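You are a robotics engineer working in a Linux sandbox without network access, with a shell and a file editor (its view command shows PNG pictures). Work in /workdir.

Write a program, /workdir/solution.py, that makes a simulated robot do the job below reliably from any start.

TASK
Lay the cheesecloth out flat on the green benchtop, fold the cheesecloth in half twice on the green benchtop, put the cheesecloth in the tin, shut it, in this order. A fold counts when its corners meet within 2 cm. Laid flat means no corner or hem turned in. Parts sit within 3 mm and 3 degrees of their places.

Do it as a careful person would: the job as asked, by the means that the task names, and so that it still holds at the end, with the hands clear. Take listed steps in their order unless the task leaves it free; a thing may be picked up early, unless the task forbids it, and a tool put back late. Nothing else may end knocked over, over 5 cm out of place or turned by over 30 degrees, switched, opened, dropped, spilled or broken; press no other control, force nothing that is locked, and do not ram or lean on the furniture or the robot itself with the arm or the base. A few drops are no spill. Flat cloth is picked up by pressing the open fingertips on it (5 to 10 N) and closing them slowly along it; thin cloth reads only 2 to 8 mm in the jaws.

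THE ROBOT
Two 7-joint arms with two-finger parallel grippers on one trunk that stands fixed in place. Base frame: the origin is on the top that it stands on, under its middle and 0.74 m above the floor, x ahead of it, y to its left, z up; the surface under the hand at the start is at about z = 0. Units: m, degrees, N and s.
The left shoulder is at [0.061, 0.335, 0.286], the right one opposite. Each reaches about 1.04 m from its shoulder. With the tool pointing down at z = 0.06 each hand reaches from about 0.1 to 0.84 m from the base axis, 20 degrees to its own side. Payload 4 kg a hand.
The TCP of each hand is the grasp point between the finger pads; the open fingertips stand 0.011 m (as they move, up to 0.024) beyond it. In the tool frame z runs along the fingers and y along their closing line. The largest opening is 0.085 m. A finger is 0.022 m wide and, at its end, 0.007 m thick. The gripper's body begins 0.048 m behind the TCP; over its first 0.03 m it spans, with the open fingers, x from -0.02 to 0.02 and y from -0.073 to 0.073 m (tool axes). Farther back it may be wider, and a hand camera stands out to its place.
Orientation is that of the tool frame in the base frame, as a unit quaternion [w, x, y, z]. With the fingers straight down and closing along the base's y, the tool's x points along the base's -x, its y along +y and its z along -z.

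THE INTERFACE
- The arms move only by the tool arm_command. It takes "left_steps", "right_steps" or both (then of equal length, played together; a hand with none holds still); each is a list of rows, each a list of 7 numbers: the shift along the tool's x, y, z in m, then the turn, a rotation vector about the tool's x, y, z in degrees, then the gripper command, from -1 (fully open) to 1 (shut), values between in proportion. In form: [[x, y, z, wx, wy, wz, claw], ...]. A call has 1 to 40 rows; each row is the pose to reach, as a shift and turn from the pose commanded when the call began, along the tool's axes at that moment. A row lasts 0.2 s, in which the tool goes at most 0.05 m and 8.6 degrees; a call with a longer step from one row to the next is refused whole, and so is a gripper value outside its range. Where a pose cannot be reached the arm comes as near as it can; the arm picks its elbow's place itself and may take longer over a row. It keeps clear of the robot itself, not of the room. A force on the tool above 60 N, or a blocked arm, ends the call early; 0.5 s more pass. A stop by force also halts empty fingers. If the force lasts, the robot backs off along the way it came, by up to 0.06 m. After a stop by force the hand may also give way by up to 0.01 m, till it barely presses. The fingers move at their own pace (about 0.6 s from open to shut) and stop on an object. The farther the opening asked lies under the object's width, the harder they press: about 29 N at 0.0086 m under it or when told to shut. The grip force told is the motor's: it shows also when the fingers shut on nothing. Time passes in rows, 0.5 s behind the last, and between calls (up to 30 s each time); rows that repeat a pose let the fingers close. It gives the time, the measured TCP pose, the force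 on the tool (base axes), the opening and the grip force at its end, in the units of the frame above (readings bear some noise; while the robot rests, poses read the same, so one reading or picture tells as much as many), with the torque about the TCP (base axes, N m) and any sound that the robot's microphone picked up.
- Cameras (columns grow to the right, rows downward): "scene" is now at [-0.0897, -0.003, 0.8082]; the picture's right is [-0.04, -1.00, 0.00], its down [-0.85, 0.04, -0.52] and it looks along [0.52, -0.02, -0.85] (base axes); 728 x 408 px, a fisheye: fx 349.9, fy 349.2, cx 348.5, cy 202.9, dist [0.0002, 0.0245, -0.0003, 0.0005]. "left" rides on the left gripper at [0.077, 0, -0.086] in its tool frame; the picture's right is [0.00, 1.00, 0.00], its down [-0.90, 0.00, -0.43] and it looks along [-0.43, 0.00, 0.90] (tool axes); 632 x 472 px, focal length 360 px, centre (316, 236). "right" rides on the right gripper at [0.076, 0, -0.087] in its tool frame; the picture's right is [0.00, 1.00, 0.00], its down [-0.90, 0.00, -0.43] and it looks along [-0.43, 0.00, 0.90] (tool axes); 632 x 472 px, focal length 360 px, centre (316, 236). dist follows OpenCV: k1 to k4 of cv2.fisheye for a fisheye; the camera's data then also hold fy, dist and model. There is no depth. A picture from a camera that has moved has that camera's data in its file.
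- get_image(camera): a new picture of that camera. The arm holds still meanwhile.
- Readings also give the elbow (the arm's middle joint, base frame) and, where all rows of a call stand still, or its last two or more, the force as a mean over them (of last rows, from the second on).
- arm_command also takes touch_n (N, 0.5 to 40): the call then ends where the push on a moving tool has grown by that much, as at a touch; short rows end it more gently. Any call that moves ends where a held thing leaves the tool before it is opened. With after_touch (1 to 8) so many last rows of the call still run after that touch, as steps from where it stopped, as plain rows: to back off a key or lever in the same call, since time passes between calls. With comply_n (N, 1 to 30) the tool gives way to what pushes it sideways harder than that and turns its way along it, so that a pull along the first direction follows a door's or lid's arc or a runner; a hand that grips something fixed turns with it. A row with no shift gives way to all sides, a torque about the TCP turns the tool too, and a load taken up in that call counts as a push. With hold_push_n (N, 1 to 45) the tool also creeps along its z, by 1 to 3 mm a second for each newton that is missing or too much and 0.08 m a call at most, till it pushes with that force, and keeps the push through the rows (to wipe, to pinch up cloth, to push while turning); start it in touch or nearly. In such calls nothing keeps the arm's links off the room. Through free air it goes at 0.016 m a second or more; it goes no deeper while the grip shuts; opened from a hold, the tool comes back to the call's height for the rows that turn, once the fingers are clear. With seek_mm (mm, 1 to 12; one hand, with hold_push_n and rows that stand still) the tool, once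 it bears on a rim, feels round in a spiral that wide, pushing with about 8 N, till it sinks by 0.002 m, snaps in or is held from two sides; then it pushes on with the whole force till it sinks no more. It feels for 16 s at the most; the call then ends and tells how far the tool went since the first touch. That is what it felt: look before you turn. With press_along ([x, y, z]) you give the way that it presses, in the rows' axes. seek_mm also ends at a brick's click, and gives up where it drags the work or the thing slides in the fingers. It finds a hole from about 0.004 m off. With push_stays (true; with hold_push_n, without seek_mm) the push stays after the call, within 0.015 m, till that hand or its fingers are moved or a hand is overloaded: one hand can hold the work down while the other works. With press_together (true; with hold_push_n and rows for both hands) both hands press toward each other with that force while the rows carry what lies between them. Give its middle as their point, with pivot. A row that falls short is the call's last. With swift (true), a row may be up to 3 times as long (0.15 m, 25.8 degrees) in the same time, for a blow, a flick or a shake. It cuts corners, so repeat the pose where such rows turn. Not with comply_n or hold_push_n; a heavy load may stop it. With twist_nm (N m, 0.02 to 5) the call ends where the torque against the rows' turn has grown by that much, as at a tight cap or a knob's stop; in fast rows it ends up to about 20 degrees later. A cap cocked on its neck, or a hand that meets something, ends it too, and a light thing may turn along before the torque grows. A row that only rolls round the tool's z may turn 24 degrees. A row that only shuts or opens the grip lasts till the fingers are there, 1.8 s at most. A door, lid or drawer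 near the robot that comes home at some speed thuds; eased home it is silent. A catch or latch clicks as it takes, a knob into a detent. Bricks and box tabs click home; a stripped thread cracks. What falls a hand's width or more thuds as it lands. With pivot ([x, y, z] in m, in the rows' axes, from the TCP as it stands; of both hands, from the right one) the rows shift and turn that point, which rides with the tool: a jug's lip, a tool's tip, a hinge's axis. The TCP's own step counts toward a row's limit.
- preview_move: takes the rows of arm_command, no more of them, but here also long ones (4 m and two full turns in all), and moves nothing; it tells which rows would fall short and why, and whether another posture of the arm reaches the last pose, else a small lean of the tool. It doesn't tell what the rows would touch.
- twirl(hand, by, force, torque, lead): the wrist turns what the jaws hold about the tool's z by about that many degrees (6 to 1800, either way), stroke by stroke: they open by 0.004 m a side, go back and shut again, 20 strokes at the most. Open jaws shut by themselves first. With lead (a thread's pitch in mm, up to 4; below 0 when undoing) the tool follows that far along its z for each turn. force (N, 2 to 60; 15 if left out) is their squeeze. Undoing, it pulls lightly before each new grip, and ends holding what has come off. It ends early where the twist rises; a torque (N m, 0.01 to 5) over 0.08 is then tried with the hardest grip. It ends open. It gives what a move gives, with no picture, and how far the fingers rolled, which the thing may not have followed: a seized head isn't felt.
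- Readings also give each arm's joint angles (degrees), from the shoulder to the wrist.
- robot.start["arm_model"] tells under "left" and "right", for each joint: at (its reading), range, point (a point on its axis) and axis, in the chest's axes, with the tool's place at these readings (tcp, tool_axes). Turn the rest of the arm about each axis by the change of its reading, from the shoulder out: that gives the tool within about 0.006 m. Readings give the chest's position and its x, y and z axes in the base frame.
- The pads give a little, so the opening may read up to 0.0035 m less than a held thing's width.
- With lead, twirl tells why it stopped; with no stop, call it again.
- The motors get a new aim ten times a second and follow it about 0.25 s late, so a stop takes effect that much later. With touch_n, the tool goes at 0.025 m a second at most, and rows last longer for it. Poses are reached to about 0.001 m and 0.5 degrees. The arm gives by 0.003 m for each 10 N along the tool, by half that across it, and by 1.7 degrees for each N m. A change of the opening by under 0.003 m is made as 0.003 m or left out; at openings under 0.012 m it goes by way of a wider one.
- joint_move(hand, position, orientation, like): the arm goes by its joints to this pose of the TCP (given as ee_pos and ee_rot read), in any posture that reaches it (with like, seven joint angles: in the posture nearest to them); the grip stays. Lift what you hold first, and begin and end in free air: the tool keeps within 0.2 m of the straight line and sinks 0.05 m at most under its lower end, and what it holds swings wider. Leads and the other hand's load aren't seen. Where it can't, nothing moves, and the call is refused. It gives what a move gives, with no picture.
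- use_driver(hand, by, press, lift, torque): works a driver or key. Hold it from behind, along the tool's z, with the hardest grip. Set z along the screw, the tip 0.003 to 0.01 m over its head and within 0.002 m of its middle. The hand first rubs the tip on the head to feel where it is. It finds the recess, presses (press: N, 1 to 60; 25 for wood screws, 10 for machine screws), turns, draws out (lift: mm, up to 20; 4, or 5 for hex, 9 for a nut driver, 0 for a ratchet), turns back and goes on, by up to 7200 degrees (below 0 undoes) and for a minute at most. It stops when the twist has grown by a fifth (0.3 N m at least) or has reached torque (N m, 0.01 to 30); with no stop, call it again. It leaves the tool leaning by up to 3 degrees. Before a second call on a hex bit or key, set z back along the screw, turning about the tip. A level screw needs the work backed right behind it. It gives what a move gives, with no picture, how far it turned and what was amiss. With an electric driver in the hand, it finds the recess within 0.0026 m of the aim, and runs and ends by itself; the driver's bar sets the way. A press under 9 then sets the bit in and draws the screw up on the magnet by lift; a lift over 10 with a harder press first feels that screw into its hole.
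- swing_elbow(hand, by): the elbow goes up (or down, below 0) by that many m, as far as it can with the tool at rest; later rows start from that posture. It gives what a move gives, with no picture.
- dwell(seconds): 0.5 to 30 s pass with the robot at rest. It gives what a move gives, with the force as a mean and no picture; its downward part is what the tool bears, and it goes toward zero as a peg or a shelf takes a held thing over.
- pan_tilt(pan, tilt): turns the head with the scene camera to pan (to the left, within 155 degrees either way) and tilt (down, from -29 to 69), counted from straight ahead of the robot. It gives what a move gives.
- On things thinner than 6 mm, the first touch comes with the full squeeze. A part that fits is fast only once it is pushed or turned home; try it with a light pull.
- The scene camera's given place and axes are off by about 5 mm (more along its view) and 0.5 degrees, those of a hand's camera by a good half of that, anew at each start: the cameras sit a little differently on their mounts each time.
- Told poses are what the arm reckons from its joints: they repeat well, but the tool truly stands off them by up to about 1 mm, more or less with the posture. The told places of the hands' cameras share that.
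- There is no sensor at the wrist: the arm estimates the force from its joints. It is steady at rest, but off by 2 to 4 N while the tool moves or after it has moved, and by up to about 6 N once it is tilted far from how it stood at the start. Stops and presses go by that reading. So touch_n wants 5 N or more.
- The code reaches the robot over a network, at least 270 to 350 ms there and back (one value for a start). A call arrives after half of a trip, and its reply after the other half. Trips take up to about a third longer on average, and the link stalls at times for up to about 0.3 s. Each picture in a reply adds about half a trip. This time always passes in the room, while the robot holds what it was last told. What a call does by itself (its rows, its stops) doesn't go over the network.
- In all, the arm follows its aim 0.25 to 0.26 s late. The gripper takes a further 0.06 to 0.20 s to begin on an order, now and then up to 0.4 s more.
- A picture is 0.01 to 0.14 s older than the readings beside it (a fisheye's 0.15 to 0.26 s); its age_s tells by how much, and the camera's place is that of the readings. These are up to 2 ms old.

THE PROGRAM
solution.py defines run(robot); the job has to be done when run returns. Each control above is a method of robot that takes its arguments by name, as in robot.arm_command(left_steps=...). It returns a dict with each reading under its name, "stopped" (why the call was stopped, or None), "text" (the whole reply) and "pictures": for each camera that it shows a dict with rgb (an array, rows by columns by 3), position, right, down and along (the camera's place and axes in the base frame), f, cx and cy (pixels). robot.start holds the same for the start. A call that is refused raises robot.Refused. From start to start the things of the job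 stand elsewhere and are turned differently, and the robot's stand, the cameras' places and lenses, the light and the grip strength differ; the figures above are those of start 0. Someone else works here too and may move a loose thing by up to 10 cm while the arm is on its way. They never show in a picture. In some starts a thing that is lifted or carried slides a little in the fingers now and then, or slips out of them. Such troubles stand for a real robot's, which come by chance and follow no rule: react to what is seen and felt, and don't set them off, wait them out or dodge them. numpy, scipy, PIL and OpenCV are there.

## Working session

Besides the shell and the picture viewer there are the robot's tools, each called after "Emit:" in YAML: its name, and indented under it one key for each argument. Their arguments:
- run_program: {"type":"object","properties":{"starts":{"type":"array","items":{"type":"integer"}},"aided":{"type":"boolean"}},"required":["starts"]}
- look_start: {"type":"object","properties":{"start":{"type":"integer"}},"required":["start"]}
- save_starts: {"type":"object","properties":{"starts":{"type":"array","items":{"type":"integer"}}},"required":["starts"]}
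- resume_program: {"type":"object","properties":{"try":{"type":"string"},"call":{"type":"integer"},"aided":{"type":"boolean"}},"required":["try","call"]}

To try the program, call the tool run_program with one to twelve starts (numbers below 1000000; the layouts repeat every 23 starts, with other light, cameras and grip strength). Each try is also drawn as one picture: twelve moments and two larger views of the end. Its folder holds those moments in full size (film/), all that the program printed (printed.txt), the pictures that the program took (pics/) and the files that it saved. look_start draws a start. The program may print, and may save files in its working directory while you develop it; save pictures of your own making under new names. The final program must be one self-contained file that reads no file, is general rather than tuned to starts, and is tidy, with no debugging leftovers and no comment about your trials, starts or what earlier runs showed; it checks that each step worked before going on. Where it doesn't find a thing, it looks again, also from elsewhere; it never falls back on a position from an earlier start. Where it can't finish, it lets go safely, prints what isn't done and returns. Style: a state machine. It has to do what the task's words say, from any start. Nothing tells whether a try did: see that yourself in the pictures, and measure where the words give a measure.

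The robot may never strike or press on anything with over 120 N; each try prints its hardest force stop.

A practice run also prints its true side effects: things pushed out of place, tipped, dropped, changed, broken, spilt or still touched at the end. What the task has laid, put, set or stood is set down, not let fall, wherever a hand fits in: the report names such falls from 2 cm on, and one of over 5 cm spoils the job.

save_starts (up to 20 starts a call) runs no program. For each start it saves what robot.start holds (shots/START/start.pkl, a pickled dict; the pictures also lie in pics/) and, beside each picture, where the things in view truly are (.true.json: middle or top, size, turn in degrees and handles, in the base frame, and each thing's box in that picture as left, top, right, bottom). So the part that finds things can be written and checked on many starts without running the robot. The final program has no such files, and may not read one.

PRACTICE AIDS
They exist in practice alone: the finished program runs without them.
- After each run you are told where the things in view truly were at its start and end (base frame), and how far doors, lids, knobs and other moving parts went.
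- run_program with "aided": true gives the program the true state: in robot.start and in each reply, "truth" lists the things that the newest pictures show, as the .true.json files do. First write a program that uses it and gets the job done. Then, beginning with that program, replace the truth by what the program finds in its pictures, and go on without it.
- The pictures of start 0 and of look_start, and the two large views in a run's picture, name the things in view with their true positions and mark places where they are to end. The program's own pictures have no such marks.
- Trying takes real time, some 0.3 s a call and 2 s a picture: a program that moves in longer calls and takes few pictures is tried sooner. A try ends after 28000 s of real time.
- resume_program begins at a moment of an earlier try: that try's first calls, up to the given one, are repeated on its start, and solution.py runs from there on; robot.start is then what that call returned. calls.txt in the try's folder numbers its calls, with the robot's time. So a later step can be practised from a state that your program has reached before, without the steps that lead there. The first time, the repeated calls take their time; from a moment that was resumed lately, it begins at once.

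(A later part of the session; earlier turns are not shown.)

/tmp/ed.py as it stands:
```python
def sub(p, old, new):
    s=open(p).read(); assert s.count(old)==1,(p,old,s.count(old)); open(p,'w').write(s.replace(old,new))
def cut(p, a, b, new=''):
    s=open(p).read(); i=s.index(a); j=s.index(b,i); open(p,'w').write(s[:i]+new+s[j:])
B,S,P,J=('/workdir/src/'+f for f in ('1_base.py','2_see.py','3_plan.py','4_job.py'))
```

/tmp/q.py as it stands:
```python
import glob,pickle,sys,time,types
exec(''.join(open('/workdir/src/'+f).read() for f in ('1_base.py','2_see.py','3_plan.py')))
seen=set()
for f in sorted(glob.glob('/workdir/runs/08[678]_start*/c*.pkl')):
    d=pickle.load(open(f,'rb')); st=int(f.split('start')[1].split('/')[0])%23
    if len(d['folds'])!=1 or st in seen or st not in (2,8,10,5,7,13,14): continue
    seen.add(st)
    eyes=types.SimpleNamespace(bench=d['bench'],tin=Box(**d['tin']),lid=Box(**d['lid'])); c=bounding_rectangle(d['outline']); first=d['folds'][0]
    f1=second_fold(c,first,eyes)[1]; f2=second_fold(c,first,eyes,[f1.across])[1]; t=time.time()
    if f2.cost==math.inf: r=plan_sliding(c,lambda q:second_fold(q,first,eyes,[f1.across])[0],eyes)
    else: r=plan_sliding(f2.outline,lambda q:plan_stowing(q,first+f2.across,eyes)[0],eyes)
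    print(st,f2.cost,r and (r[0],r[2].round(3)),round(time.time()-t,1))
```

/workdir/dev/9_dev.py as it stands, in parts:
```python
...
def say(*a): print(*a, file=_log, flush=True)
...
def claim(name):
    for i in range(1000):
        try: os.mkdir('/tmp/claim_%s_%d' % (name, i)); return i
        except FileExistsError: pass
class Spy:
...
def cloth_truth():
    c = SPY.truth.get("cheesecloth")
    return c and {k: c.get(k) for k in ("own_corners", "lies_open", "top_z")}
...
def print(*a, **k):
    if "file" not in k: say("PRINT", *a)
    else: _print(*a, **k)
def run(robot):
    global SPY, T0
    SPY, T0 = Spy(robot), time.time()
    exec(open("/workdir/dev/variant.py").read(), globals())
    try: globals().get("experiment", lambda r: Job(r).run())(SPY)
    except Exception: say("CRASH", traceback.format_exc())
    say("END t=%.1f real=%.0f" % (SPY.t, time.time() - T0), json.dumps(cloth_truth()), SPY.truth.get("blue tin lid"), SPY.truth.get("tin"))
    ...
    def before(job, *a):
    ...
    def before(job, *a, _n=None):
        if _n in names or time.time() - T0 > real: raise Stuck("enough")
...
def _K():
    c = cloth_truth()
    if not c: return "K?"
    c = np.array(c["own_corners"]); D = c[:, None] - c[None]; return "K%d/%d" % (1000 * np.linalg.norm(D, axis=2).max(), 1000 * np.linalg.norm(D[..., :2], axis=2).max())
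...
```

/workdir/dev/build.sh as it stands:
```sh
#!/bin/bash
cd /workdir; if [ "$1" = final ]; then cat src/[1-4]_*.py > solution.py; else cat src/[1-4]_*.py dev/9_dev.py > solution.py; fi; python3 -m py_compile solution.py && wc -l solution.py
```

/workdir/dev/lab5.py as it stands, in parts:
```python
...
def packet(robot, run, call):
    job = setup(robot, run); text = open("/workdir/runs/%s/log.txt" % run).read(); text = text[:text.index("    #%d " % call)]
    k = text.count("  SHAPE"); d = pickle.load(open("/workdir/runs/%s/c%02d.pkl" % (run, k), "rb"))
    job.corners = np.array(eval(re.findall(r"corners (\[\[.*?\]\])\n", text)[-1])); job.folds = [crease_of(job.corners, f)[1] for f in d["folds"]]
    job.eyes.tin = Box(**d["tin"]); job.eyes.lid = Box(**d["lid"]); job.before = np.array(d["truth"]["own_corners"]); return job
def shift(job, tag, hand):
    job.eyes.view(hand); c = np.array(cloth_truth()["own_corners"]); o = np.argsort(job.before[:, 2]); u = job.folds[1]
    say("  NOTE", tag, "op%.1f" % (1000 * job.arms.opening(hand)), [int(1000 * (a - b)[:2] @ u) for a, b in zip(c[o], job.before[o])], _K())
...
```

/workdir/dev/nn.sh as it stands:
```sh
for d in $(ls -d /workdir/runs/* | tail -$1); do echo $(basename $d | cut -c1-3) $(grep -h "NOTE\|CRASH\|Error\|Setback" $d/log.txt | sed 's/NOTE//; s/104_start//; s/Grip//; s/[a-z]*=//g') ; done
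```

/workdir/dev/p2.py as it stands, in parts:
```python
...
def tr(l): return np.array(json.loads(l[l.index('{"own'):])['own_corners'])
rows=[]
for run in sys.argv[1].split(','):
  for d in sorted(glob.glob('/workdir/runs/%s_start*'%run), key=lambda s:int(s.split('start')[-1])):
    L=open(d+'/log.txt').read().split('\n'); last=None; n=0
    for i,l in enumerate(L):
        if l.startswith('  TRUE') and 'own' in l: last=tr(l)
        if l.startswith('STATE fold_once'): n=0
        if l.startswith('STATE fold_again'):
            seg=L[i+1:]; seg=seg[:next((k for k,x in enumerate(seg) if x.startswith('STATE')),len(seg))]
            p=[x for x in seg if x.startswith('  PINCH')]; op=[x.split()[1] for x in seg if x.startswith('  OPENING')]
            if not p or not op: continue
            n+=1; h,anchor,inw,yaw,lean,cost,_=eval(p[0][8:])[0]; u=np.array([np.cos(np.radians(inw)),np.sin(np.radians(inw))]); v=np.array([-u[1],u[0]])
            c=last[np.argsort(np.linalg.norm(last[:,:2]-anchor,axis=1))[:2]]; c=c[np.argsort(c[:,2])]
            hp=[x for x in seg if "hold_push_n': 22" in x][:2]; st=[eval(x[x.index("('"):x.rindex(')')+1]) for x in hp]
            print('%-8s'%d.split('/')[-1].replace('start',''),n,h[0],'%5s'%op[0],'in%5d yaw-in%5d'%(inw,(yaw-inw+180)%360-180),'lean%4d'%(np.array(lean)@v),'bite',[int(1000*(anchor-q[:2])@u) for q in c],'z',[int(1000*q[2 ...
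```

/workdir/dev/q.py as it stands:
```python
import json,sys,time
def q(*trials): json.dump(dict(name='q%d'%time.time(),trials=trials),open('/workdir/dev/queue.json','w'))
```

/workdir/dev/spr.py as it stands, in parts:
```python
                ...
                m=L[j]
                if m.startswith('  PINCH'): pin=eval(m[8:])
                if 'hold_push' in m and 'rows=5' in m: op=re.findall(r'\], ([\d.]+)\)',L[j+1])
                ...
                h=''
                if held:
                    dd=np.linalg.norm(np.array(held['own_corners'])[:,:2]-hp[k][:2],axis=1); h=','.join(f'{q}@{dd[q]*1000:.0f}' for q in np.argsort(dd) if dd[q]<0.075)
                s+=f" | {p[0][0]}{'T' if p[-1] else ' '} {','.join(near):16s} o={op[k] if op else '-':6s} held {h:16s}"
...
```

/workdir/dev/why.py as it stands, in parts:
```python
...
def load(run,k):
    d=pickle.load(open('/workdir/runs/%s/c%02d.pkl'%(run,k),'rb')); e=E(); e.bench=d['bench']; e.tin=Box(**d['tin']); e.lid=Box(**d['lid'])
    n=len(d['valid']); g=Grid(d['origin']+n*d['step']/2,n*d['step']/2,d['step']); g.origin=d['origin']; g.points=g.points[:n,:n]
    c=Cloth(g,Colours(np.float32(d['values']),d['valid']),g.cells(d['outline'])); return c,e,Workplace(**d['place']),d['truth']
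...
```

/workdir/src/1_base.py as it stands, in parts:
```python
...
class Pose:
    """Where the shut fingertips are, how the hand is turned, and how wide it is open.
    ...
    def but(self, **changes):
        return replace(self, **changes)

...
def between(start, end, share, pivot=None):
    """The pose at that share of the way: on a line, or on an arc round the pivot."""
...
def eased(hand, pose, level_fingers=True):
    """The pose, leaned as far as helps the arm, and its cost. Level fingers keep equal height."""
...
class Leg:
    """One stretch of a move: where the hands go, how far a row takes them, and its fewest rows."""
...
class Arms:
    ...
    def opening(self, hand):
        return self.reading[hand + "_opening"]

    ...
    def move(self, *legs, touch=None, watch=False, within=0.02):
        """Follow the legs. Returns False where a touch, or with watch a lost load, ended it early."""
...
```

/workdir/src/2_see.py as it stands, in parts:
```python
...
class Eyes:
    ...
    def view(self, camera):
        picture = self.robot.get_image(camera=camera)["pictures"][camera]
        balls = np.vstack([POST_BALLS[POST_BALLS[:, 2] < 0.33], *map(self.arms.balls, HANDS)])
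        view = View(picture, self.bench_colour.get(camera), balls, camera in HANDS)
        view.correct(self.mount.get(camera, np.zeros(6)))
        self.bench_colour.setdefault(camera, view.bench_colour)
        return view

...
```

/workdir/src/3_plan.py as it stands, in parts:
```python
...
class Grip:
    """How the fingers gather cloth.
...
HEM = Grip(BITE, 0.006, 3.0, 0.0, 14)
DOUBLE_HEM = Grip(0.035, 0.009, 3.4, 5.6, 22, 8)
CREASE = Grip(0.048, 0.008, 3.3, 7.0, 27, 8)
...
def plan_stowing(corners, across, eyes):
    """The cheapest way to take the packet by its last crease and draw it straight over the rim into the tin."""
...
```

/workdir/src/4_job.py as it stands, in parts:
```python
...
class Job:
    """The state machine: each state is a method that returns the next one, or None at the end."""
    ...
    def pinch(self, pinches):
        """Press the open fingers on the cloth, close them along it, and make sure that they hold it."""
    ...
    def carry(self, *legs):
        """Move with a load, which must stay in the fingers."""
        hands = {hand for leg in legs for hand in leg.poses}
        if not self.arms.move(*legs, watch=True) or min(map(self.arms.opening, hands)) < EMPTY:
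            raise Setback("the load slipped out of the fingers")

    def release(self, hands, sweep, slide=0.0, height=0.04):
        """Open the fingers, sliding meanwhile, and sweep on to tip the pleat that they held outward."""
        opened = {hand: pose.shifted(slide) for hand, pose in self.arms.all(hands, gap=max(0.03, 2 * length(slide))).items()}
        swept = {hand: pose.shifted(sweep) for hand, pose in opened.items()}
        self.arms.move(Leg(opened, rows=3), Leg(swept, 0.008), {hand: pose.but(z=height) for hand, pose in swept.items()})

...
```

```bash
cd /workdir; python3 dev/kk.py 117 | cut -c1-900; sed -i "s/x.startswith(('  HELD','  RELEASED'))/x.startswith(('  PINCHED','  RELEASED'))/; s/p=\[x for x in seg if x.startswith('  PINCH')\]/p=[x for x in seg if x.startswith('  PINCH ')]/" dev/st.py; python3 dev/st.py 117 | cut -c1-150; python3 - <<'EOF'
import glob,re,json,collections
R=collections.defaultdict(list)
for f in sorted(glob.glob('/workdir/runs/117*/log.txt')):
    v=None
    for l in open(f):
        if l.startswith('  TRIAL'):
            d=json.loads(l[8:]); R[(d['push'],d['rows']-1)].append((d['op'],d['share'],'!'*d['stopped']))
        if l.startswith('  VARY'): v=tuple(map(int,re.search(r'push=(\d+), rows=(\d+)',l).groups()))
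        if l.startswith('  OPENING') and v: R[v].append((float(l.split()[1]),'real','')); v=None
for k in sorted(R): print(k,sum(v[0]>=4.5 for v in R[k]),'/',len(R[k]),{s:[str(v[0])+v[2] for v in R[k] if v[1]==s] for s in ('real',0.47,0.2,0.75)})
EOF
```

```text
391: sv s2 F1 D0K2/2 D0K5/5 F2[6.1] > ST[9.6] <check_tin: the corners have come apart> OUT s3 F1 D0K5/2 D0K9/8 F2[6.4] > ST[10.9] <enough> t=785.4 real=1959
392: sv s2 F1 D2K4/4 D0K6/5 F2[5.2] > ST[3.6] <check_tin: the corners have come apart> OUT s2 <spread: slip> s4 <enough> t=723.5 real=1952
393: sv s2 F1 D0K6/1 D0K20/15 F2[4.8] ST[7.6] <check_tin: the corners have come apart> OUT s2 <fold_once: empty> i F1 s2 <spread: empty> s2 <spread: empty> <enough> t=750.2 real=1945
394: sv <make_room: the knob is not between the fingers> sv s2 F1 D0K11/8 D0K5/1 F2[6.5] > ST[11.3] <check_tin: the corners have come apart> OUT s2 F1 D0K4/4 D0K7/4 F2[6.7] U s3 <enough> t=854.2 real=2008
395: sv s2 F1 D12K22/18 D0K11/11 i D0K11/4 D0K11/11 F2[7.2] > ST[10.0] <check_tin: the corners have come apart> OUT s3 F1 D8K24/17 D0K5/3 i D3K19/13 D0K5/3 F2[1.6] U <enough> t=807.5 real=1973
396: sv s2 F1 D0K11/11 D0K10/10 F2[4.0] > ST[12.0] <check_tin: the corners have come apart> OUT s2 F1 D2K16/5 D4K4/4 F2[2.0] U s <spread: slip> <enough> t=765.5 real=1913
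398: sv s3 <spread: slip> s2 i s F1 D5K6/6 D0K7/7 F2[6.0] > ST[9.2] <check_tin: the corners have come apart> OUT s3 <enough> t=753.5 real=2007
399: sv <make_room: slip> sv s2 F1 D3K5/5 D0K7/2 F2[6.4] > ST[3.6] <check_tin: the corners have come apart> OUT s2 <spread: slip> s5 <enough> t=768.4 real=1993
401: sv s2 <spread: slip> s2 F1 D0K11/4 D2K17/6 F2[3.2] U s3 i s i F1 D0K20/20 D0K10/10 <enough> t=777.0 real=1917
409: sv s2 F1 D6K7/7 D0K2/1 <fold_again: the fingers were stopped as they closed> D5K8/8 D0K9/9 <fold_again: the tin or the lid has moved> sv D9K14/14 D0K4/4 i D7K9/9 D1K4/4 F2[4.8] > ST[10.8] <check_tin: the corners have come apart> OUT s3 <enough> t=817.1 real=1941
411: sv s4 F1 D5K6/6 D0K4/4 F2[6.0] > ST[11.2] <check_tin: the corners have come apart> OUT s4 <enough> t=675.8 real=1939
413: sv s3 F1 D0K3/3 D0K3/2 F2[7.7] > ST[10.4] <check_tin: the corners have come apart> OUT s <spread: slip> s5 <enough> t=740.2 real=1982
391 left lean [1.0, 3.0] ops ['0.0595', '0.0104', '0.0096', '0.0099', '0.0099', '0.0301']
   before    (   0   0  1) (   1   4  1) ( -13  11 16) (  -2  14 18) K23/17
   PINCHED   (   0   0  1) (   3   2  1) ( -13   7 16) (  -1  12 19) K22/17
   RELEASED  (   0   0  5) (   0  -1  7) ( -25   7 13) ( -12   8 16) K27/27
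391 left lean [1.0, 3.0] ops ['0.0109', '0.0109', '0.0109', '0.0296', '0.0595', '0.0595']
   before    (   0   0  1) (   0   6  5) (   5  12 18) (  -2   4 23) K22/14
   PINCHED   (   0   0  1) (   0   6  4) (   5  12 18) (  -1   4 23) K22/14
   RELEASED  (   0   0  5) ( -10   3 11) ( -10   8 20) ( -24   6 22) K30/25
392 left lean [-1.0, 3.0] ops ['0.0596', '0.0036', '0.0036', '0.0036', '0.0036', '0.0304']
   before    (   0   0  1) (  -1   1  2) (  -3  10  7) ( -13   8 11) K19/16
   PINCHED   (   0   0  1) (   0   1  2) (  -9  11  7) ( -25   8 10) K28/26
   RELEASED  (   0   0  5) (  -3   0  7) ( -27  13  6) ( -41  11 10) K43/43
393 left lean [0.0, 3.0] ops ['0.0596', '0.0087', '0.0076', '0.0076', '0.0076', '0.0304']
   before    (   0   0  1) (  -4 -14  2) ( -60 -69  6) (  -8 -18  6) K91/91
   PINCHED   (   0   0  1) (  -4 -11  2) ( -59 -70  5) (  -7 -15  5) K92/92
   RELEASED  (   0   0  8) (   1 -13  5) (  -6  -6 18) (  -1  -9  6) K16/13
394 left lean [3.0, 1.0] ops ['0.0595', '0.0125', '0.0113', '0.0113', '0.0113', '0.0305']
   before    (   0   0  1) (   4  -5  4) (   5   1 11) (  -3   1 16) K15/10
   PINCHED   (   0   0  1) (   4  -5  4) (   5   1 11) (  -3   1 16) K15/10
   RELEASED  (   0   0  5) ( -13  -2 10) ( -14   3 12) ( -31   7 16) K34/32
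395 left lean [0.0, 3.0] ops ['0.0588', '0.0108', '0.01', '0.01', '0.01', '0.03']
   before    (   0   0  1) (  -2   4 10) (  -1   9 14) ( -10  -4 20) K22/16
   PINCHED   (   0   0  1) (  -1   4 10) (   0   8 14) ( -11  -3 20) K22/15
   RELEASED  (   0   0  5) (  -3   1 15) (  -2   4 18) ( -22  -5 23) K29/22
396 left lean [-1.0, 3.0] ops ['0.0612', '0.0128', '0.012', '0.012', '0.012', '0.03']
   before    (   0   0  1) (  -1   5  2) (   7   6 18) ( -56 -11 39) K69/66
   PINCHED   (   0   0  1) (  -1   5  2) (   7   6 18) ( -59 -13 39) K72/69
   RELEASED  (   0   0  5) (  -3   5  8) (  -6   2 16) ( -24   7 16) K28/25
398 left lean [0.0, 3.0] ops ['0.0588', '0.0104', '0.0092', '0.0092', '0.0092', '0.0304']
   before    (   0   0  4) (  -5   5  9) (  -5   7 17) (  -9   4 18) K17/10
   PINCHED   (   0   0  3) (  -4   6  8) (  -4   7 16) (  -8   5 18) K18/10
   RELEASED  (   0   0 10) (   0   7 11) ( -16   9 17) ( -19   6 17) K21/20
399 left lean [2.0, 3.0] ops ['0.0596', '0.0112', '0.0036', '0.0036', '0.0036', '0.0296']
   before    (   0   0  1) (  -1  -5  3) (   0   5  6) (  -6   4 19) K19/11
   PINCHED   (   0   0  1) (   0  -6  3) (   0   4  7) ( -12   2 19) K21/15
   RELEASED  (   0   0  5) ( -11   0  7) (  -9  10 10) ( -17   9 23) K27/20
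409 left lean [-0.0, 3.0] ops ['0.0596', '0.012', '0.0108', '0.0108', '0.0108', '0.0296']
   before    (   0   0  1) (   1  -8  1) (  -1   2  9) (  -8   1 10) K16/14
   PINCHED   (   0   0  1) (   1  -8  1) (  -1   2  9) (  -9   1  9) K16/14
   RELEASED  (   0   0  5) (  -1  -9  7) ( -13   5 11) ( -26   2 12) K28/27
411 left lean [-0.0, 3.0] ops ['0.06', '0.0121', '0.0112', '0.0112', '0.0112', '0.0304']
   before    (   0   0  1) (   2   1  2) (  -5   5 13) (   2   4 13) K14/9
   PINCHED   (   0   0  1) (   2   0  2) ( -11   5 12) (   3   4 13) K18/15
   RELEASED  (   0   0  6) (   0   0  8) ( -26   2 17) ( -10   1 16) K28/26
413 left lean [-0.0, 3.0] ops ['0.0592', '0.0112', '0.0104', '0.0104', '0.0104', '0.0304']
   before    (   0   0  1) (   1   6  2) (   0  12  9) (  -5   8 11) K14/12
   PINCHED   (   0   0  1) (   1   6  2) (   0  11 10) (  -7   8 11) K15/11
   RELEASED  (   0   0  5) (  -1   2  9) (  -2   7 14) ( -20  10 11) K24/23
(22, 5) 9 / 18 {'real': ['6.1', '6.4', '3.2', '6.0'], 0.47: ['5.2', '2.3', '8.4', '4.4'], 0.2: ['3.2', '10.0', '3.6', '3.6', '3.5'], 0.75: ['10.8', '4.1', '4.8', '6.0', '4.4!']}
(22, 8) 13 / 19 {'real': ['6.5', '6.7', '6.0', '6.4', '4.8'], 0.47: ['2.9', '8.0', '8.0', '3.2', '6.8'], 0.2: ['11.6', '3.2', '5.2', '3.6'], 0.75: ['8.4', '2.4', '11.2', '4.8', '2.4']}
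(29, 5) 7 / 16 {'real': ['4.0', '2.0', '7.7'], 0.47: ['4.3', '3.1', '3.2', '6.4', '6.4'], 0.2: ['4.0', '8.8', '3.6', '3.2'], 0.75: ['6.0', '4.4', '8.4', '6.8']}
(29, 8) 14 / 17 {'real': ['5.2', '4.8', '7.2', '1.6'], 0.47: ['6.8', '3.6', '3.6', '8.0', '5.6'], 0.2: ['10.3', '7.5', '10.0'], 0.75: ['8.0', '8.0', '11.1', '10.5', '6.5']}
```

```bash
cd /workdir; sed -i "s/x.startswith(('  PINCHED','  RELEASED'))/x.startswith(('  PINCHED','  HELD','  RELEASED'))/" dev/st.py; python3 dev/st.py 117 | grep -v before | cut -c1-100; sed -i "s/if 'hold_push' in m and 'rows=5' in m: op=.*/if m.startswith('  OPENING'): op=m.split()[1:]/; s/if m.startswith('  PINCH'): pin/if m.startswith('  PINCH '): pin/" dev/spr.py; python3 dev/spr.py 117 | cut -c1-150
```

```text
391 left lean [1.0, 3.0] ops ['0.0595', '0.0104', '0.0096', '0.0099', '0.0099', '0.0301']
   PINCHED   (   0   0  1) (   3   2  1) ( -13   7 16) (  -1  12 19) K22/17
   HELD      (   0   0  5) (   0  -1  7) ( -26   7 13) ( -13   7 16) K28/28
   RELEASED  (   0   0  5) (   0  -1  7) ( -25   7 13) ( -12   8 16) K27/27
391 left lean [1.0, 3.0] ops ['0.0109', '0.0109', '0.0109', '0.0296', '0.0595', '0.0595']
   PINCHED   (   0   0  1) (   0   6  4) (   5  12 18) (  -1   4 23) K22/14
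   HELD      (   0   0  5) ( -10   3 11) ( -10   7 20) ( -24   6 22) K30/25
   RELEASED  (   0   0  5) ( -10   3 11) ( -10   8 20) ( -24   6 22) K30/25
392 left lean [-1.0, 3.0] ops ['0.0596', '0.0036', '0.0036', '0.0036', '0.0036', '0.0304']
   PINCHED   (   0   0  1) (   0   1  2) (  -9  11  7) ( -25   8 10) K28/26
   HELD      (   0   0  5) (  -2   0  7) ( -27  12  6) ( -42  10 11) K43/43
   RELEASED  (   0   0  5) (  -3   0  7) ( -27  13  6) ( -41  11 10) K43/43
393 left lean [0.0, 3.0] ops ['0.0596', '0.0087', '0.0076', '0.0076', '0.0076', '0.0304']
   PINCHED   (   0   0  1) (  -4 -11  2) ( -59 -70  5) (  -7 -15  5) K92/92
   HELD      (   0   0  8) (   1 -13  5) (  -5  -6 18) (  -1 -10  6) K16/13
   RELEASED  (   0   0  8) (   1 -13  5) (  -6  -6 18) (  -1  -9  6) K16/13
394 left lean [3.0, 1.0] ops ['0.0595', '0.0125', '0.0113', '0.0113', '0.0113', '0.0305']
   PINCHED   (   0   0  1) (   4  -5  4) (   5   1 11) (  -3   1 16) K15/10
   HELD      (   0   0  5) ( -12  -2 10) ( -14   3 12) ( -29   8 17) K33/30
   RELEASED  (   0   0  5) ( -13  -2 10) ( -14   3 12) ( -31   7 16) K34/32
395 left lean [0.0, 3.0] ops ['0.0588', '0.0108', '0.01', '0.01', '0.01', '0.03']
   PINCHED   (   0   0  1) (  -1   4 10) (   0   8 14) ( -11  -3 20) K22/15
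   HELD      (   0   0  5) (  -4   1 15) (  -2   4 18) ( -22  -5 23) K29/22
   RELEASED  (   0   0  5) (  -3   1 15) (  -2   4 18) ( -22  -5 23) K29/22
396 left lean [-1.0, 3.0] ops ['0.0612', '0.0128', '0.012', '0.012', '0.012', '0.03']
   PINCHED   (   0   0  1) (  -1   5  2) (   7   6 18) ( -59 -13 39) K72/69
   HELD      (   0   0  5) (  -3   5  8) (  -6   2 16) ( -24   7 16) K28/25
   RELEASED  (   0   0  5) (  -3   5  8) (  -6   2 16) ( -24   7 16) K28/25
398 left lean [0.0, 3.0] ops ['0.0588', '0.0104', '0.0092', '0.0092', '0.0092', '0.0304']
   PINCHED   (   0   0  3) (  -4   6  8) (  -4   7 16) (  -8   5 18) K18/10
   HELD      (   0   0 10) (   0   8 11) ( -16   9 16) ( -20   6 16) K22/21
   RELEASED  (   0   0 10) (   0   7 11) ( -16   9 17) ( -19   6 17) K21/20
399 left lean [2.0, 3.0] ops ['0.0596', '0.0112', '0.0036', '0.0036', '0.0036', '0.0296']
   PINCHED   (   0   0  1) (   0  -6  3) (   0   4  7) ( -12   2 19) K21/15
   HELD      (   0   0  5) ( -12   0  7) ( -10  10 10) ( -18   9 23) K27/20
   RELEASED  (   0   0  5) ( -11   0  7) (  -9  10 10) ( -17   9 23) K27/20
409 left lean [-0.0, 3.0] ops ['0.0596', '0.012', '0.0108', '0.0108', '0.0108', '0.0296']
   PINCHED   (   0   0  1) (   1  -8  1) (  -1   2  9) (  -9   1  9) K16/14
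   HELD      (   0   0  5) (   0  -9  7) ( -13   5 11) ( -21   2 13) K25/24
   RELEASED  (   0   0  5) (  -1  -9  7) ( -13   5 11) ( -26   2 12) K28/27
411 left lean [-0.0, 3.0] ops ['0.06', '0.0121', '0.0112', '0.0112', '0.0112', '0.0304']
   PINCHED   (   0   0  1) (   2   0  2) ( -11   5 12) (   3   4 13) K18/15
   HELD      (   0   0  6) (   0   0  8) ( -27   2 17) ( -10   1 16) K29/27
   RELEASED  (   0   0  6) (   0   0  8) ( -26   2 17) ( -10   1 16) K28/26
413 left lean [-0.0, 3.0] ops ['0.0592', '0.0112', '0.0104', '0.0104', '0.0104', '0.0304']
   PINCHED   (   0   0  1) (   1   6  2) (   0  11 10) (  -7   8 11) K15/11
   HELD      (   0   0  5) (  -1   2  9) (  -2   7 14) ( -20  10 11) K24/23
   RELEASED  (   0   0  5) (  -1   2  9) (  -2   7 14) ( -20  10 11) K24/23
391:01 0.25->0.89 | l  3@35             o=2.9    held 3@14             | r  0@14             o=4.0    held 0@27             0.252* 
391:02 0.89->0.98 | l  2@33             o=2.9    held 2@14             | r  1@20             o=1.9    held 1@39             0.303* 
391:11 0.31->0.74 | l  3@60             o=3.2    held 3@38             | r  0@35,2@50,1@71   o=2.4    held 0@15             0.254* 
391:12 0.74->0.76 | l                   o=2.9    held 2@72             | r  1@34             o=2.9    held 1@8              0.222* 
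391:13 0.76->0.97 | l  0@37             o=2.9    held 0@17             | r  1@31             o=1.6    held 1@8              0.329* 
392:01 0.27->0.80 | l  1@12,2@52        o=2.8    held 1@27             | r  0@34             o=3.6    held 0@29             0.329* 
392:02 0.80->0.98 | l  2@35             o=2.8    held 2@14             | r  3@35             o=2.8    held 3@10             0.329* Traceback (most recent call last):
  File "/workdir/dev/spr.py", line 25, in <module>
    dd=np.linalg.norm(np.array(held['own_corners'])[:,:2]-hp[k][:2],axis=1); h=','.join(f'{q}@{dd[q]*1000:.0f}' for q in np.argsort(dd) if dd[q]<0.075)
                                                          ~~^^^
IndexError: list index out of range
```

```bash
cd /workdir; cat > /tmp/e2.py <<'EOF'
exec(open('/tmp/ed.py').read())
sub(P,'DOUBLE_HEM = Grip(0.035, 0.009, 3.4, 5.6, 22, 8)','DOUBLE_HEM = Grip(0.035, 0.009, 3.4, 5.6, 24, 8)')
EOF
python3 /tmp/e2.py; python3 - <<'EOF'
s=open('/workdir/dev/lab5.py').read(); s=s[:s.index('def shift(')]
s+='''
def rel(job, tag, u):
    c = np.array(cloth_truth()["own_corners"])[np.argsort(job.before[:, 2])]
    say("  NOTE", tag, "op%.1f" % (1000 * job.arms.opening("left")), [int(1000 * (a - c[0])[:2] @ u) for a in c[1:]], "z%d" % (1000 * c[:, 2].max()), _K())
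def experiment(robot):
    q = json.load(open("/workdir/dev/queue.json")); run, call, stages, more = q["trials"][claim(q["name"])]
    job = packet(robot, run, call); arms = job.arms; tin = job.eyes.tin; plan = plan_stowing(job.corners, job.folds[1], job.eyes); hand = plan.hand; p = plan.pinch; u = job.folds[1]
    say("  NOTE", run, more); job.eyes.view(hand); job.approach = lambda poses: arms.move(Leg({hand: p.pose.but(z=0.025)}, rows=3))
    Job.pinch.__closure__[0].cell_contents if False else None
    draw = globals()["draw_cloth"]; globals()["draw_cloth"] = lambda *a: None
    job.pinch({hand: p}); rel(job, "pinched", u); yaw = plan.path[0].yaw
    path = [eased(hand, Pose(tin.centre + far * plan.way, z, yaw, 0.0, tuple(plan.way * lean)))[1] for far, z, lean in stages]
    halfway = between(arms.pose[hand], path[0], 0.5).but(z=0.04); n = more.get("mid", 3)
    job.carry(*(Leg({hand: pose}, 0.015) for pose in (halfway, *path[:n]))); rel(job, "mid", -plan.way)
    if more.get("look"): job.eyes.view("scene")
    job.carry(*(Leg({hand: pose}, 0.012) for pose in path[n:])); rel(job, "held", -plan.way)
    job.release([hand], 0.012 * plan.way, height=0.07); rel(job, "released", -plan.way)
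    c = np.array(cloth_truth()["own_corners"]); say("  NOTE tail %d top %d" % (1000 * ((c[:, :2] - tin.centre) @ plan.way).min(), 1000 * cloth_truth()["top_z"]))
'''
open('/workdir/dev/lab6.py','w').write(s); open('/workdir/dev/variant.py','w').write(s)
exec(open('/workdir/dev/q.py').read()); R='104_start384',103
Z=lambda *a:[(x,z,0) for x,z in a]
q((*R,Z((-0.17,0.09),(-0.12,0.135),(-0.07,0.135),(-0.025,0.09),(-0.005,0.045),(0.02,0.025),(0.04,0.019),(0.05,0.014)),{'n':'P1','look':1}),
  (*R,Z((-0.17,0.07),(-0.11,0.07),(-0.06,0.03),(-0.02,0.02),(0.04,0.019),(0.05,0.014)),{'n':'P0'}),
  (*R,Z((-0.17,0.08),(-0.12,0.105),(-0.06,0.105),(-0.015,0.07),(0.015,0.035),(0.04,0.019),(0.05,0.014)),{'n':'P1b'}),
  (*R,Z((-0.17,0.1),(-0.12,0.15),(-0.07,0.15),(-0.025,0.11),(0.015,0.055),(0.04,0.022),(0.05,0.014)),{'n':'P1c'}))
EOF
dev/build.sh
```

```text
2222 solution.py
```

Emit:
resume_program:
  try: "104_start384"
  call: 103
  aided: true

```text
start 384: the program ran to its end; ended at 286 s after 10 calls; force stops 0; side effects: none; picture: runs/118_start384/film.png
truly, at the start (base frame, m): cheesecloth middle [0.419, -0.075, 0.018], its own corners [[0.356, -0.158, 0.001], [0.34, -0.028, 0.001], [0.341, -0.03, 0.013], [0.549, -0.152, 0.001]], 28% lying open; green benchtop top [0.28, -0.05, 0.0], turned -90.0 degrees; cloth tin top [0.439, 0.36, 0.004], turned -14.0 degrees; tin middle [0.439, 0.36, 0.023], turned -14.0 degrees; blue tin lid middle [0.453, -0.452, 0.022], turned -162.0 degrees
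truly, at the end (base frame, m): cheesecloth middle [0.434, 0.349, 0.009], its own corners [[0.332, 0.284, 0.008], [0.334, 0.285, 0.019], [0.329, 0.306, 0.023], [0.334, 0.282, 0.005]], 26% lying open; green benchtop top [0.28, -0.05, 0.0], turned -90.0 degrees; cloth tin top [0.439, 0.36, 0.004], turned -14.0 degrees; tin middle [0.439, 0.36, 0.023], turned -14.0 degrees; blue tin lid middle [0.453, -0.452, 0.022], turned -162.0 degrees
```

```bash
cd /workdir; bash dev/nn.sh 1; python3 - <<'EOF'
s=open('/workdir/dev/spr.py').read()
s=s.replace("                if held:\n","                if held and k<len(hp):\n"); open('/workdir/dev/spr.py','w').write(s)
EOF
python3 dev/spr.py 117 | cut -c1-150 | tail -n +8
```

```text
118 384 {'n': 'P1', 'look': 1} pinched op11.2 [3, 2, -10] z17 K20/15 mid op11.2 [6, 15, 7] z33 K34/15 held op11.2 [-2, -3, -22] z23 K31/25 released op29.9 [-1, -2, -21] z23 K30/24 tail -101 top 25
392:11 0.24->0.36 | l                   o=2.8    held 1@70             | r                   o=2.4    held                   
392:12 0.36->0.36 | l  0@35             o=2.8    held                  | r  3@33,2@51        o=2.8    held                  0.422   the load slipped o
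392:13 0.36->0.36 | lT 0@45             o=2.4    held 0@20             | rT 3@35,1@55        o=2.8    held 2@62             0.324* 
392:14 0.36->0.74 | l  0@32             o=3.2    held 0@4              | r  3@33,1@74        o=2.0    held 3@0              0.310* 
392:15 0.74->0.85 | l  1@65             o=3.2    held 1@32             | r  2@34             o=2.4    held 2@2              0.267* 
392:16 0.85->0.00 | l  0@31             o=3.2    held 0@5              | r  3@34             o=2.8    held 3@4              0.325* , as enough. Not do
393:01 0.28->0.53 | l  1@30,2@65        o=3.7    held 1@12             | r  3@36             o=2.8    held 3@10             0.416  
393:02 0.53->0.97 | l  2@29,0@37        o=2.8    held 0@16             | r  3@32             o=10.3   held 3@6              0.317* 
393:10 0.35->0.42 | l  1@72             o=3.7    held 1@49             | r  3@34,2@36        o=1.2    held 3@31             0.227* 
393:11 0.42->0.96 | l  2@36             o=2.8    held 2@7              | r  3@33             o=2.1    held 3@11             0.311* 
393:15 0.48->0.48 | lT 1@43,0@45        o=3.9    held 0@9,1@41         | rT 3@32,2@51        o=2.3    held 3@2              0.300* 
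393:16 0.48->0.47 | lT 0@33,1@37        o=-      held                  | rT 3@40             o=-      held                    the fingers closed on no
393:17 0.47->0.49 | lT 0@28,1@34        o=4.8    held 1@17,0@33        | r  3@30             o=2.8    held 3@20             0.326* 
393:18 0.49->0.00 | l  0@10,1@16        o=-      held                  | rT 2@50             o=-      held                   , as enough. Not done: la
394:01 0.26->0.72 | l  1@24             o=4.1    held 1@18             | r  0@34             o=4.1    held 0@6              0.275* 
394:02 0.72->0.97 | l  2@36             o=2.9    held 2@18             | r  3@38             o=2.9    held 3@13             0.330* 
394:10 0.34->0.67 | l  1@36             o=1.7    held 1@24             | r  2@22,3@37        o=3.1    held 3@13             0.407  
394:11 0.67->0.97 | l  0@37             o=2.9    held 0@17             | r  3@25             o=2.4    held 3@5              0.324* 
394:17 0.26->0.20 | l                   o=4.1    held                  | r                   o=3.1    held                   
394:18 0.20->0.30 | l  1@25,2@31,3@39,0@44 o=3.1    held 2@14,3@24        | r                   o=9.6    held                   
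394:19 0.30->0.00 | l  3@18,2@23        o=3.6    held 2@6,3@24         | r  0@35,1@71        o=1.9    held 0@16             0.293* , as enough. Not do
395:01 0.29->0.54 | l  2@34             o=2.4    held 2@14             | r  1@35             o=3.6    held 1@48             0.242* 
395:02 0.54->1.00 | l  2@33             o=2.0    held 2@14             | r  1@34             o=2.0    held 1@9              0.332* 
395:12 0.32->0.51 | l  3@50             o=3.2    held 3@39             | r  1@22             o=2.8    held 1@55             0.397* 
395:13 0.51->0.79 | l  0@32             o=2.8    held 0@12             | r  1@29             o=2.0    held 1@4              0.294* 
395:14 0.79->0.97 | l  0@36             o=2.8    held 0@10             | r  3@32             o=2.8    held 3@3              0.321* 
396:01 0.27->0.80 | l  1@9,2@31         o=2.4    held 1@29             | r  0@32             o=2.8    held 0@60             0.351* 
396:02 0.80->0.98 | l  2@34             o=2.8    held 2@14             | r  3@34             o=2.8    held 3@5              0.333* 
396:11 0.31->0.64 | l                   o=2.8    held                  | r  2@27             o=2.4    held 2@6              0.261* 
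396:12 0.64->0.98 | l  3@32             o=2.0    held 3@3              | r  2@29             o=3.2    held 2@12             0.327* 
396:19 0.47->0.16 | l  3@35             o=2.0    held                  | r                   o=2.8    held                    the load slipped out of 
398:01 0.27->0.45 | l  1@29,2@46        o=3.6    held 1@20             | r  3@34             o=3.2    held 3@13             0.369  
398:02 0.45->0.83 | l  1@36             o=8.1    held 1@20             | r  2@35,0@46        o=2.3    held 2@14             0.286* 
398:03 0.83->0.39 | l  3@31             o=2.0    held                  | r  2@31             o=1.6    held                  0.333*  the load slipped o
398:04 0.39->0.97 | l  3@19             o=2.3    held 3@7              | r  2@32             o=2.3    held 2@1              0.317* 
398:05 0.97->0.97 | l  0@33             o=2.0    held 0@16             | r  1@28             o=1.6    held 1@6              0.335* 
398:07 0.98->0.98 | l  0@35             o=2.9    held 0@12             | r  3@17             o=2.9    held 3@12             0.326* 
398:16 0.28->0.40 | l                   o=3.6    held 1@60             | r  0@24,2@37,3@39   o=2.9    held 2@6,0@9          0.229* 
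398:17 0.40->0.35 | l  1@34             o=2.9    held 1@10             | r  2@32,0@34        o=3.2    held                   
398:18 0.35->0.00 | l  1@19,2@73        o=2.9    held                  | r                   o=2.9    held 3@70             0.368  , as enough. Not do
399:01 0.28->0.88 | l  1@20,2@71        o=7.6    held 1@19             | r  0@29             o=2.0    held 0@21             0.337* 
399:02 0.88->0.98 | l  2@34             o=2.4    held 2@18             | r  3@35             o=2.7    held 3@12             0.333* 
399:10 0.35->0.60 | l                   o=2.0    held                  | r  2@33             o=2.0    held 2@16             0.242* 
399:11 0.60->0.25 | l  0@14             o=3.2    held                  | r  3@33             o=2.0    held                  0.348   the load slipped o
399:12 0.25->0.23 | l  0@15,1@36        o=4.8    held 1@13,0@18        | r  3@32             o=10.4   held 3@15             0.272* 
399:13 0.23->0.42 | l  0@65             o=3.2    held                  | r  2@35             o=4.0    held                   
399:14 0.42->0.62 | l                   o=8.4    held                  | r  3@35             o=3.2    held 3@9              0.365* 
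399:15 0.62->0.62 | l  0@35             o=2.4    held 0@16             | r  3@29             o=3.2    held 3@18             0.306* 
399:16 0.62->0.00 | l                   o=3.6    held                  | r  3@35             o=4.0    held 3@4              0.344  , as enough. Not do
401:01 0.26->0.82 | l  1@11,2@67        o=4.4    held 1@18             | r  0@36             o=3.2    held 0@21             0.320* 
401:02 0.82->0.38 | l  2@35             o=2.7    held                  | r  3@35             o=2.1    held                  0.409   the load slipped o
401:03 0.38->0.61 | l  2@34             o=3.6    held 2@4              | r  3@34             o=2.7    held 3@7              0.304* 
401:04 0.61->0.97 | l  0@35             o=2.7    held 0@2              | r  3@35             o=2.7    held 3@16             0.315* 
401:10 0.32->0.72 | l  2@38,0@55        o=2.3    held 2@18             | r  1@18             o=4.4    held 1@24             0.264* 
401:11 0.72->0.91 | l  3@36             o=3.6    held 3@44             | r  0@19             o=3.6    held 0@29             0.282* 
401:12 0.91->0.98 | l  2@30             o=8.4    held 2@9              | r  1@31             o=3.2    held 1@1              0.331* 
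401:14 0.98->0.98 | l  3@28             o=2.1    held 3@6              | r  0@38             o=2.7    held 0@8              0.326* 
409:01 0.25->0.72 | l  1@14,2@70        o=2.8    held 1@27             | r  0@30             o=2.4    held 0@9              0.297* 
409:02 0.72->0.97 | l  2@35             o=2.8    held 2@13             | r  3@36             o=2.8    held 3@15             0.327* 
409:19 0.21->0.35 | l                   o=9.2    held 1@69             | r  3@26,0@34        o=2.0    held                   
409:20 0.35->0.51 | l  1@61             o=2.8    held 1@72             | r                   o=2.8    held                  0.355* 
409:21 0.51->0.00 | l  0@35,1@67        o=1.2    held 0@16             | r  2@36             o=2.8    held 2@17             0.413  , as enough. Not do
411:01 0.26->0.81 | l  1@10,2@22        o=3.2    held 1@30             | r  0@34             o=4.4    held 0@21             0.305* 
411:02 0.81->0.85 | l  1@35             o=8.8    held 1@22             | r  2@37             o=2.7    held 2@19             0.299* 
411:03 0.85->0.90 | l  1@12             o=2.7    held 1@30             | r  0@35             o=2.7    held 0@4              0.350* 
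411:04 0.90->0.97 | l  2@37             o=2.4    held 2@16             | r  3@36             o=2.7    held 3@10             0.330* 
411:13 0.19->0.22 | l                   o=4.1    held                  | r  0@33,3@36,2@52,1@59 o=3.2    held                   
411:14 0.22->0.23 | l                   o=4.4    held 1@26             | r  2@59,3@68,0@75   o=2.7    held                  0.245* 
411:15 0.23->0.32 | l  1@63             o=3.6    held 1@33             | r  3@40,0@40        o=3.2    held 3@11,0@15        0.309* 
411:16 0.32->0.00 | l  2@42,1@69        o=2.0    held 2@26             | r                   o=4.1    held                  0.367* , as enough. Not do
413:01 0.27->0.61 | l  1@26,2@38        o=3.5    held 1@19             | r  0@41             o=3.2    held 0@20             0.276* 
413:02 0.61->0.83 | l  2@42             o=9.1    held 2@24             | r  3@37             o=2.9    held 3@10             0.278* 
413:03 0.83->0.99 | l  1@38             o=9.1    held 1@12             | r  0@35             o=2.4    held 0@12             0.330* 
413:12 0.32->0.40 | l                   o=3.2    held                  | r  3@25,1@27        o=2.9    held                  0.416   the load slipped o
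413:13 0.40->0.52 | l                   o=2.9    held                  | rT                  o=2.4    held                  0.392* 
413:14 0.52->0.32 | l  2@35             o=1.9    held 2@30             | r  0@35             o=2.4    held                   
413:15 0.32->0.69 | l  0@34             o=1.9    held 0@18             | r  1@43             o=2.9    held 1@57             0.222* 
413:16 0.69->0.95 | l  0@39             o=2.4    held 0@18             | r  3@35             o=1.9    held 3@2              0.325* 
413:17 0.95->0.00 | l  1@28             o=1.6    held 1@12             | r  2@33             o=1.9    held 2@15             0.324* , as enough. Not do
```

```bash
cd /workdir; ls; ls dev; wc -l src/*; cat dev/queue.json; cat dev/variant.py | head -120
```

```text
__pycache__
dev
pics
runs
shots
solution.py
src
start0
9_dev.py
a.sh
a6.py
act.py
all.py
build.sh
cam.py
close.py
crop.py
e1.py
e10.py
e11.py
e12.py
e13.py
e14.py
e15.py
e2.py
e3.py
e4.py
e5.py
e6.py
e7.py
e8.py
e9.py
edge.py
f1.py
f2.py
fd.py
g1.py
g2.py
ir.py
k.py
kk.py
lab.py
lab2.py
lab3.py
lab4.py
lab5.py
lab6.py
lays.py
ld.py
m.py
miss.py
mont.py
n.sh
nn.sh
off.py
p2.py
peeks.py
pick.py
pics.py
pk.py
pz.py
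q.py
queue.json
r.sh
s.sh
seq.py
sheet.py
spr.py
st.py
stage.py
sum.py
t.py
t1.py
t2.py
t3.py
t4.py
t5.py
t6.py
tk.py
top.py
tr.py
variant.py
variant_087.py
variant_A.py
variant_B.py
vs.py
w.py
why.py
why2.py
why3.py
x1.py
xlib.py
ylib.py
   468 src/1_base.py
   552 src/2_see.py
   481 src/3_plan.py
   573 src/4_job.py
  2074 total
{"name": "q1798345462", "trials": [["104_start384", 103, [[-0.17, 0.09, 0], [-0.12, 0.135, 0], [-0.07, 0.135, 0], [-0.025, 0.09, 0], [-0.005, 0.045, 0], [0.02, 0.025, 0], [0.04, 0.019, 0], [0.05, 0.014, 0]], {"n": "P1", "look": 1}], ["104_start384", 103, [[-0.17, 0.07, 0], [-0.11, 0.07, 0], [-0.06, 0.03, 0], [-0.02, 0.02, 0], [0.04, 0.019, 0], [0.05, 0.014, 0]], {"n": "P0"}], ["104_start384", 103, [[-0.17, 0.08, 0], [-0.12, 0.105, 0], [-0.06, 0.105, 0], [-0.015, 0.07, 0], [0.015, 0.035, 0], [0.04, 0.019, 0], [0.05, 0.014, 0]], {"n": "P1b"}], ["104_start384", 103, [[-0.17, 0.1, 0], [-0.12, 0.15, 0], [-0.07, 0.15, 0], [-0.025, 0.11, 0], [0.015, 0.055, 0], [0.04, 0.022, 0], [0.05, 0.014, 0]], {"n": "P1c"}]]}exec(open("/workdir/dev/lab3.py").read(), globals())
def packet(robot, run, call):
    job = setup(robot, run); text = open("/workdir/runs/%s/log.txt" % run).read(); text = text[:text.index("    #%d " % call)]
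    k = text.count("  SHAPE"); d = pickle.load(open("/workdir/runs/%s/c%02d.pkl" % (run, k), "rb"))
    job.corners = np.array(eval(re.findall(r"corners (\[\[.*?\]\])\n", text)[-1])); job.folds = [crease_of(job.corners, f)[1] for f in d["folds"]]
    job.eyes.tin = Box(**d["tin"]); job.eyes.lid = Box(**d["lid"]); job.before = np.array(d["truth"]["own_corners"]); return job

def rel(job, tag, u):
    c = np.array(cloth_truth()["own_corners"])[np.argsort(job.before[:, 2])]
    say("  NOTE", tag, "op%.1f" % (1000 * job.arms.opening("left")), [int(1000 * (a - c[0])[:2] @ u) for a in c[1:]], "z%d" % (1000 * c[:, 2].max()), _K())
def experiment(robot):
    q = json.load(open("/workdir/dev/queue.json")); run, call, stages, more = q["trials"][claim(q["name"])]
    job = packet(robot, run, call); arms = job.arms; tin = job.eyes.tin; plan = plan_stowing(job.corners, job.folds[1], job.eyes); hand = plan.hand; p = plan.pinch; u = job.folds[1]
    say("  NOTE", run, more); job.eyes.view(hand); job.approach = lambda poses: arms.move(Leg({hand: p.pose.but(z=0.025)}, rows=3))
    Job.pinch.__closure__[0].cell_contents if False else None
    draw = globals()["draw_cloth"]; globals()["draw_cloth"] = lambda *a: None
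    job.pinch({hand: p}); rel(job, "pinched", u); yaw = plan.path[0].yaw
    path = [eased(hand, Pose(tin.centre + far * plan.way, z, yaw, 0.0, tuple(plan.way * lean)))[1] for far, z, lean in stages]
    halfway = between(arms.pose[hand], path[0], 0.5).but(z=0.04); n = more.get("mid", 3)
    job.carry(*(Leg({hand: pose}, 0.015) for pose in (halfway, *path[:n]))); rel(job, "mid", -plan.way)
    if more.get("look"): job.eyes.view("scene")
    job.carry(*(Leg({hand: pose}, 0.012) for pose in path[n:])); rel(job, "held", -plan.way)
    job.release([hand], 0.012 * plan.way, height=0.07); rel(job, "released", -plan.way)
    c = np.array(cloth_truth()["own_corners"]); say("  NOTE tail %d top %d" % (1000 * ((c[:, :2] - tin.centre) @ plan.way).min(), 1000 * cloth_truth()["top_z"]))
```

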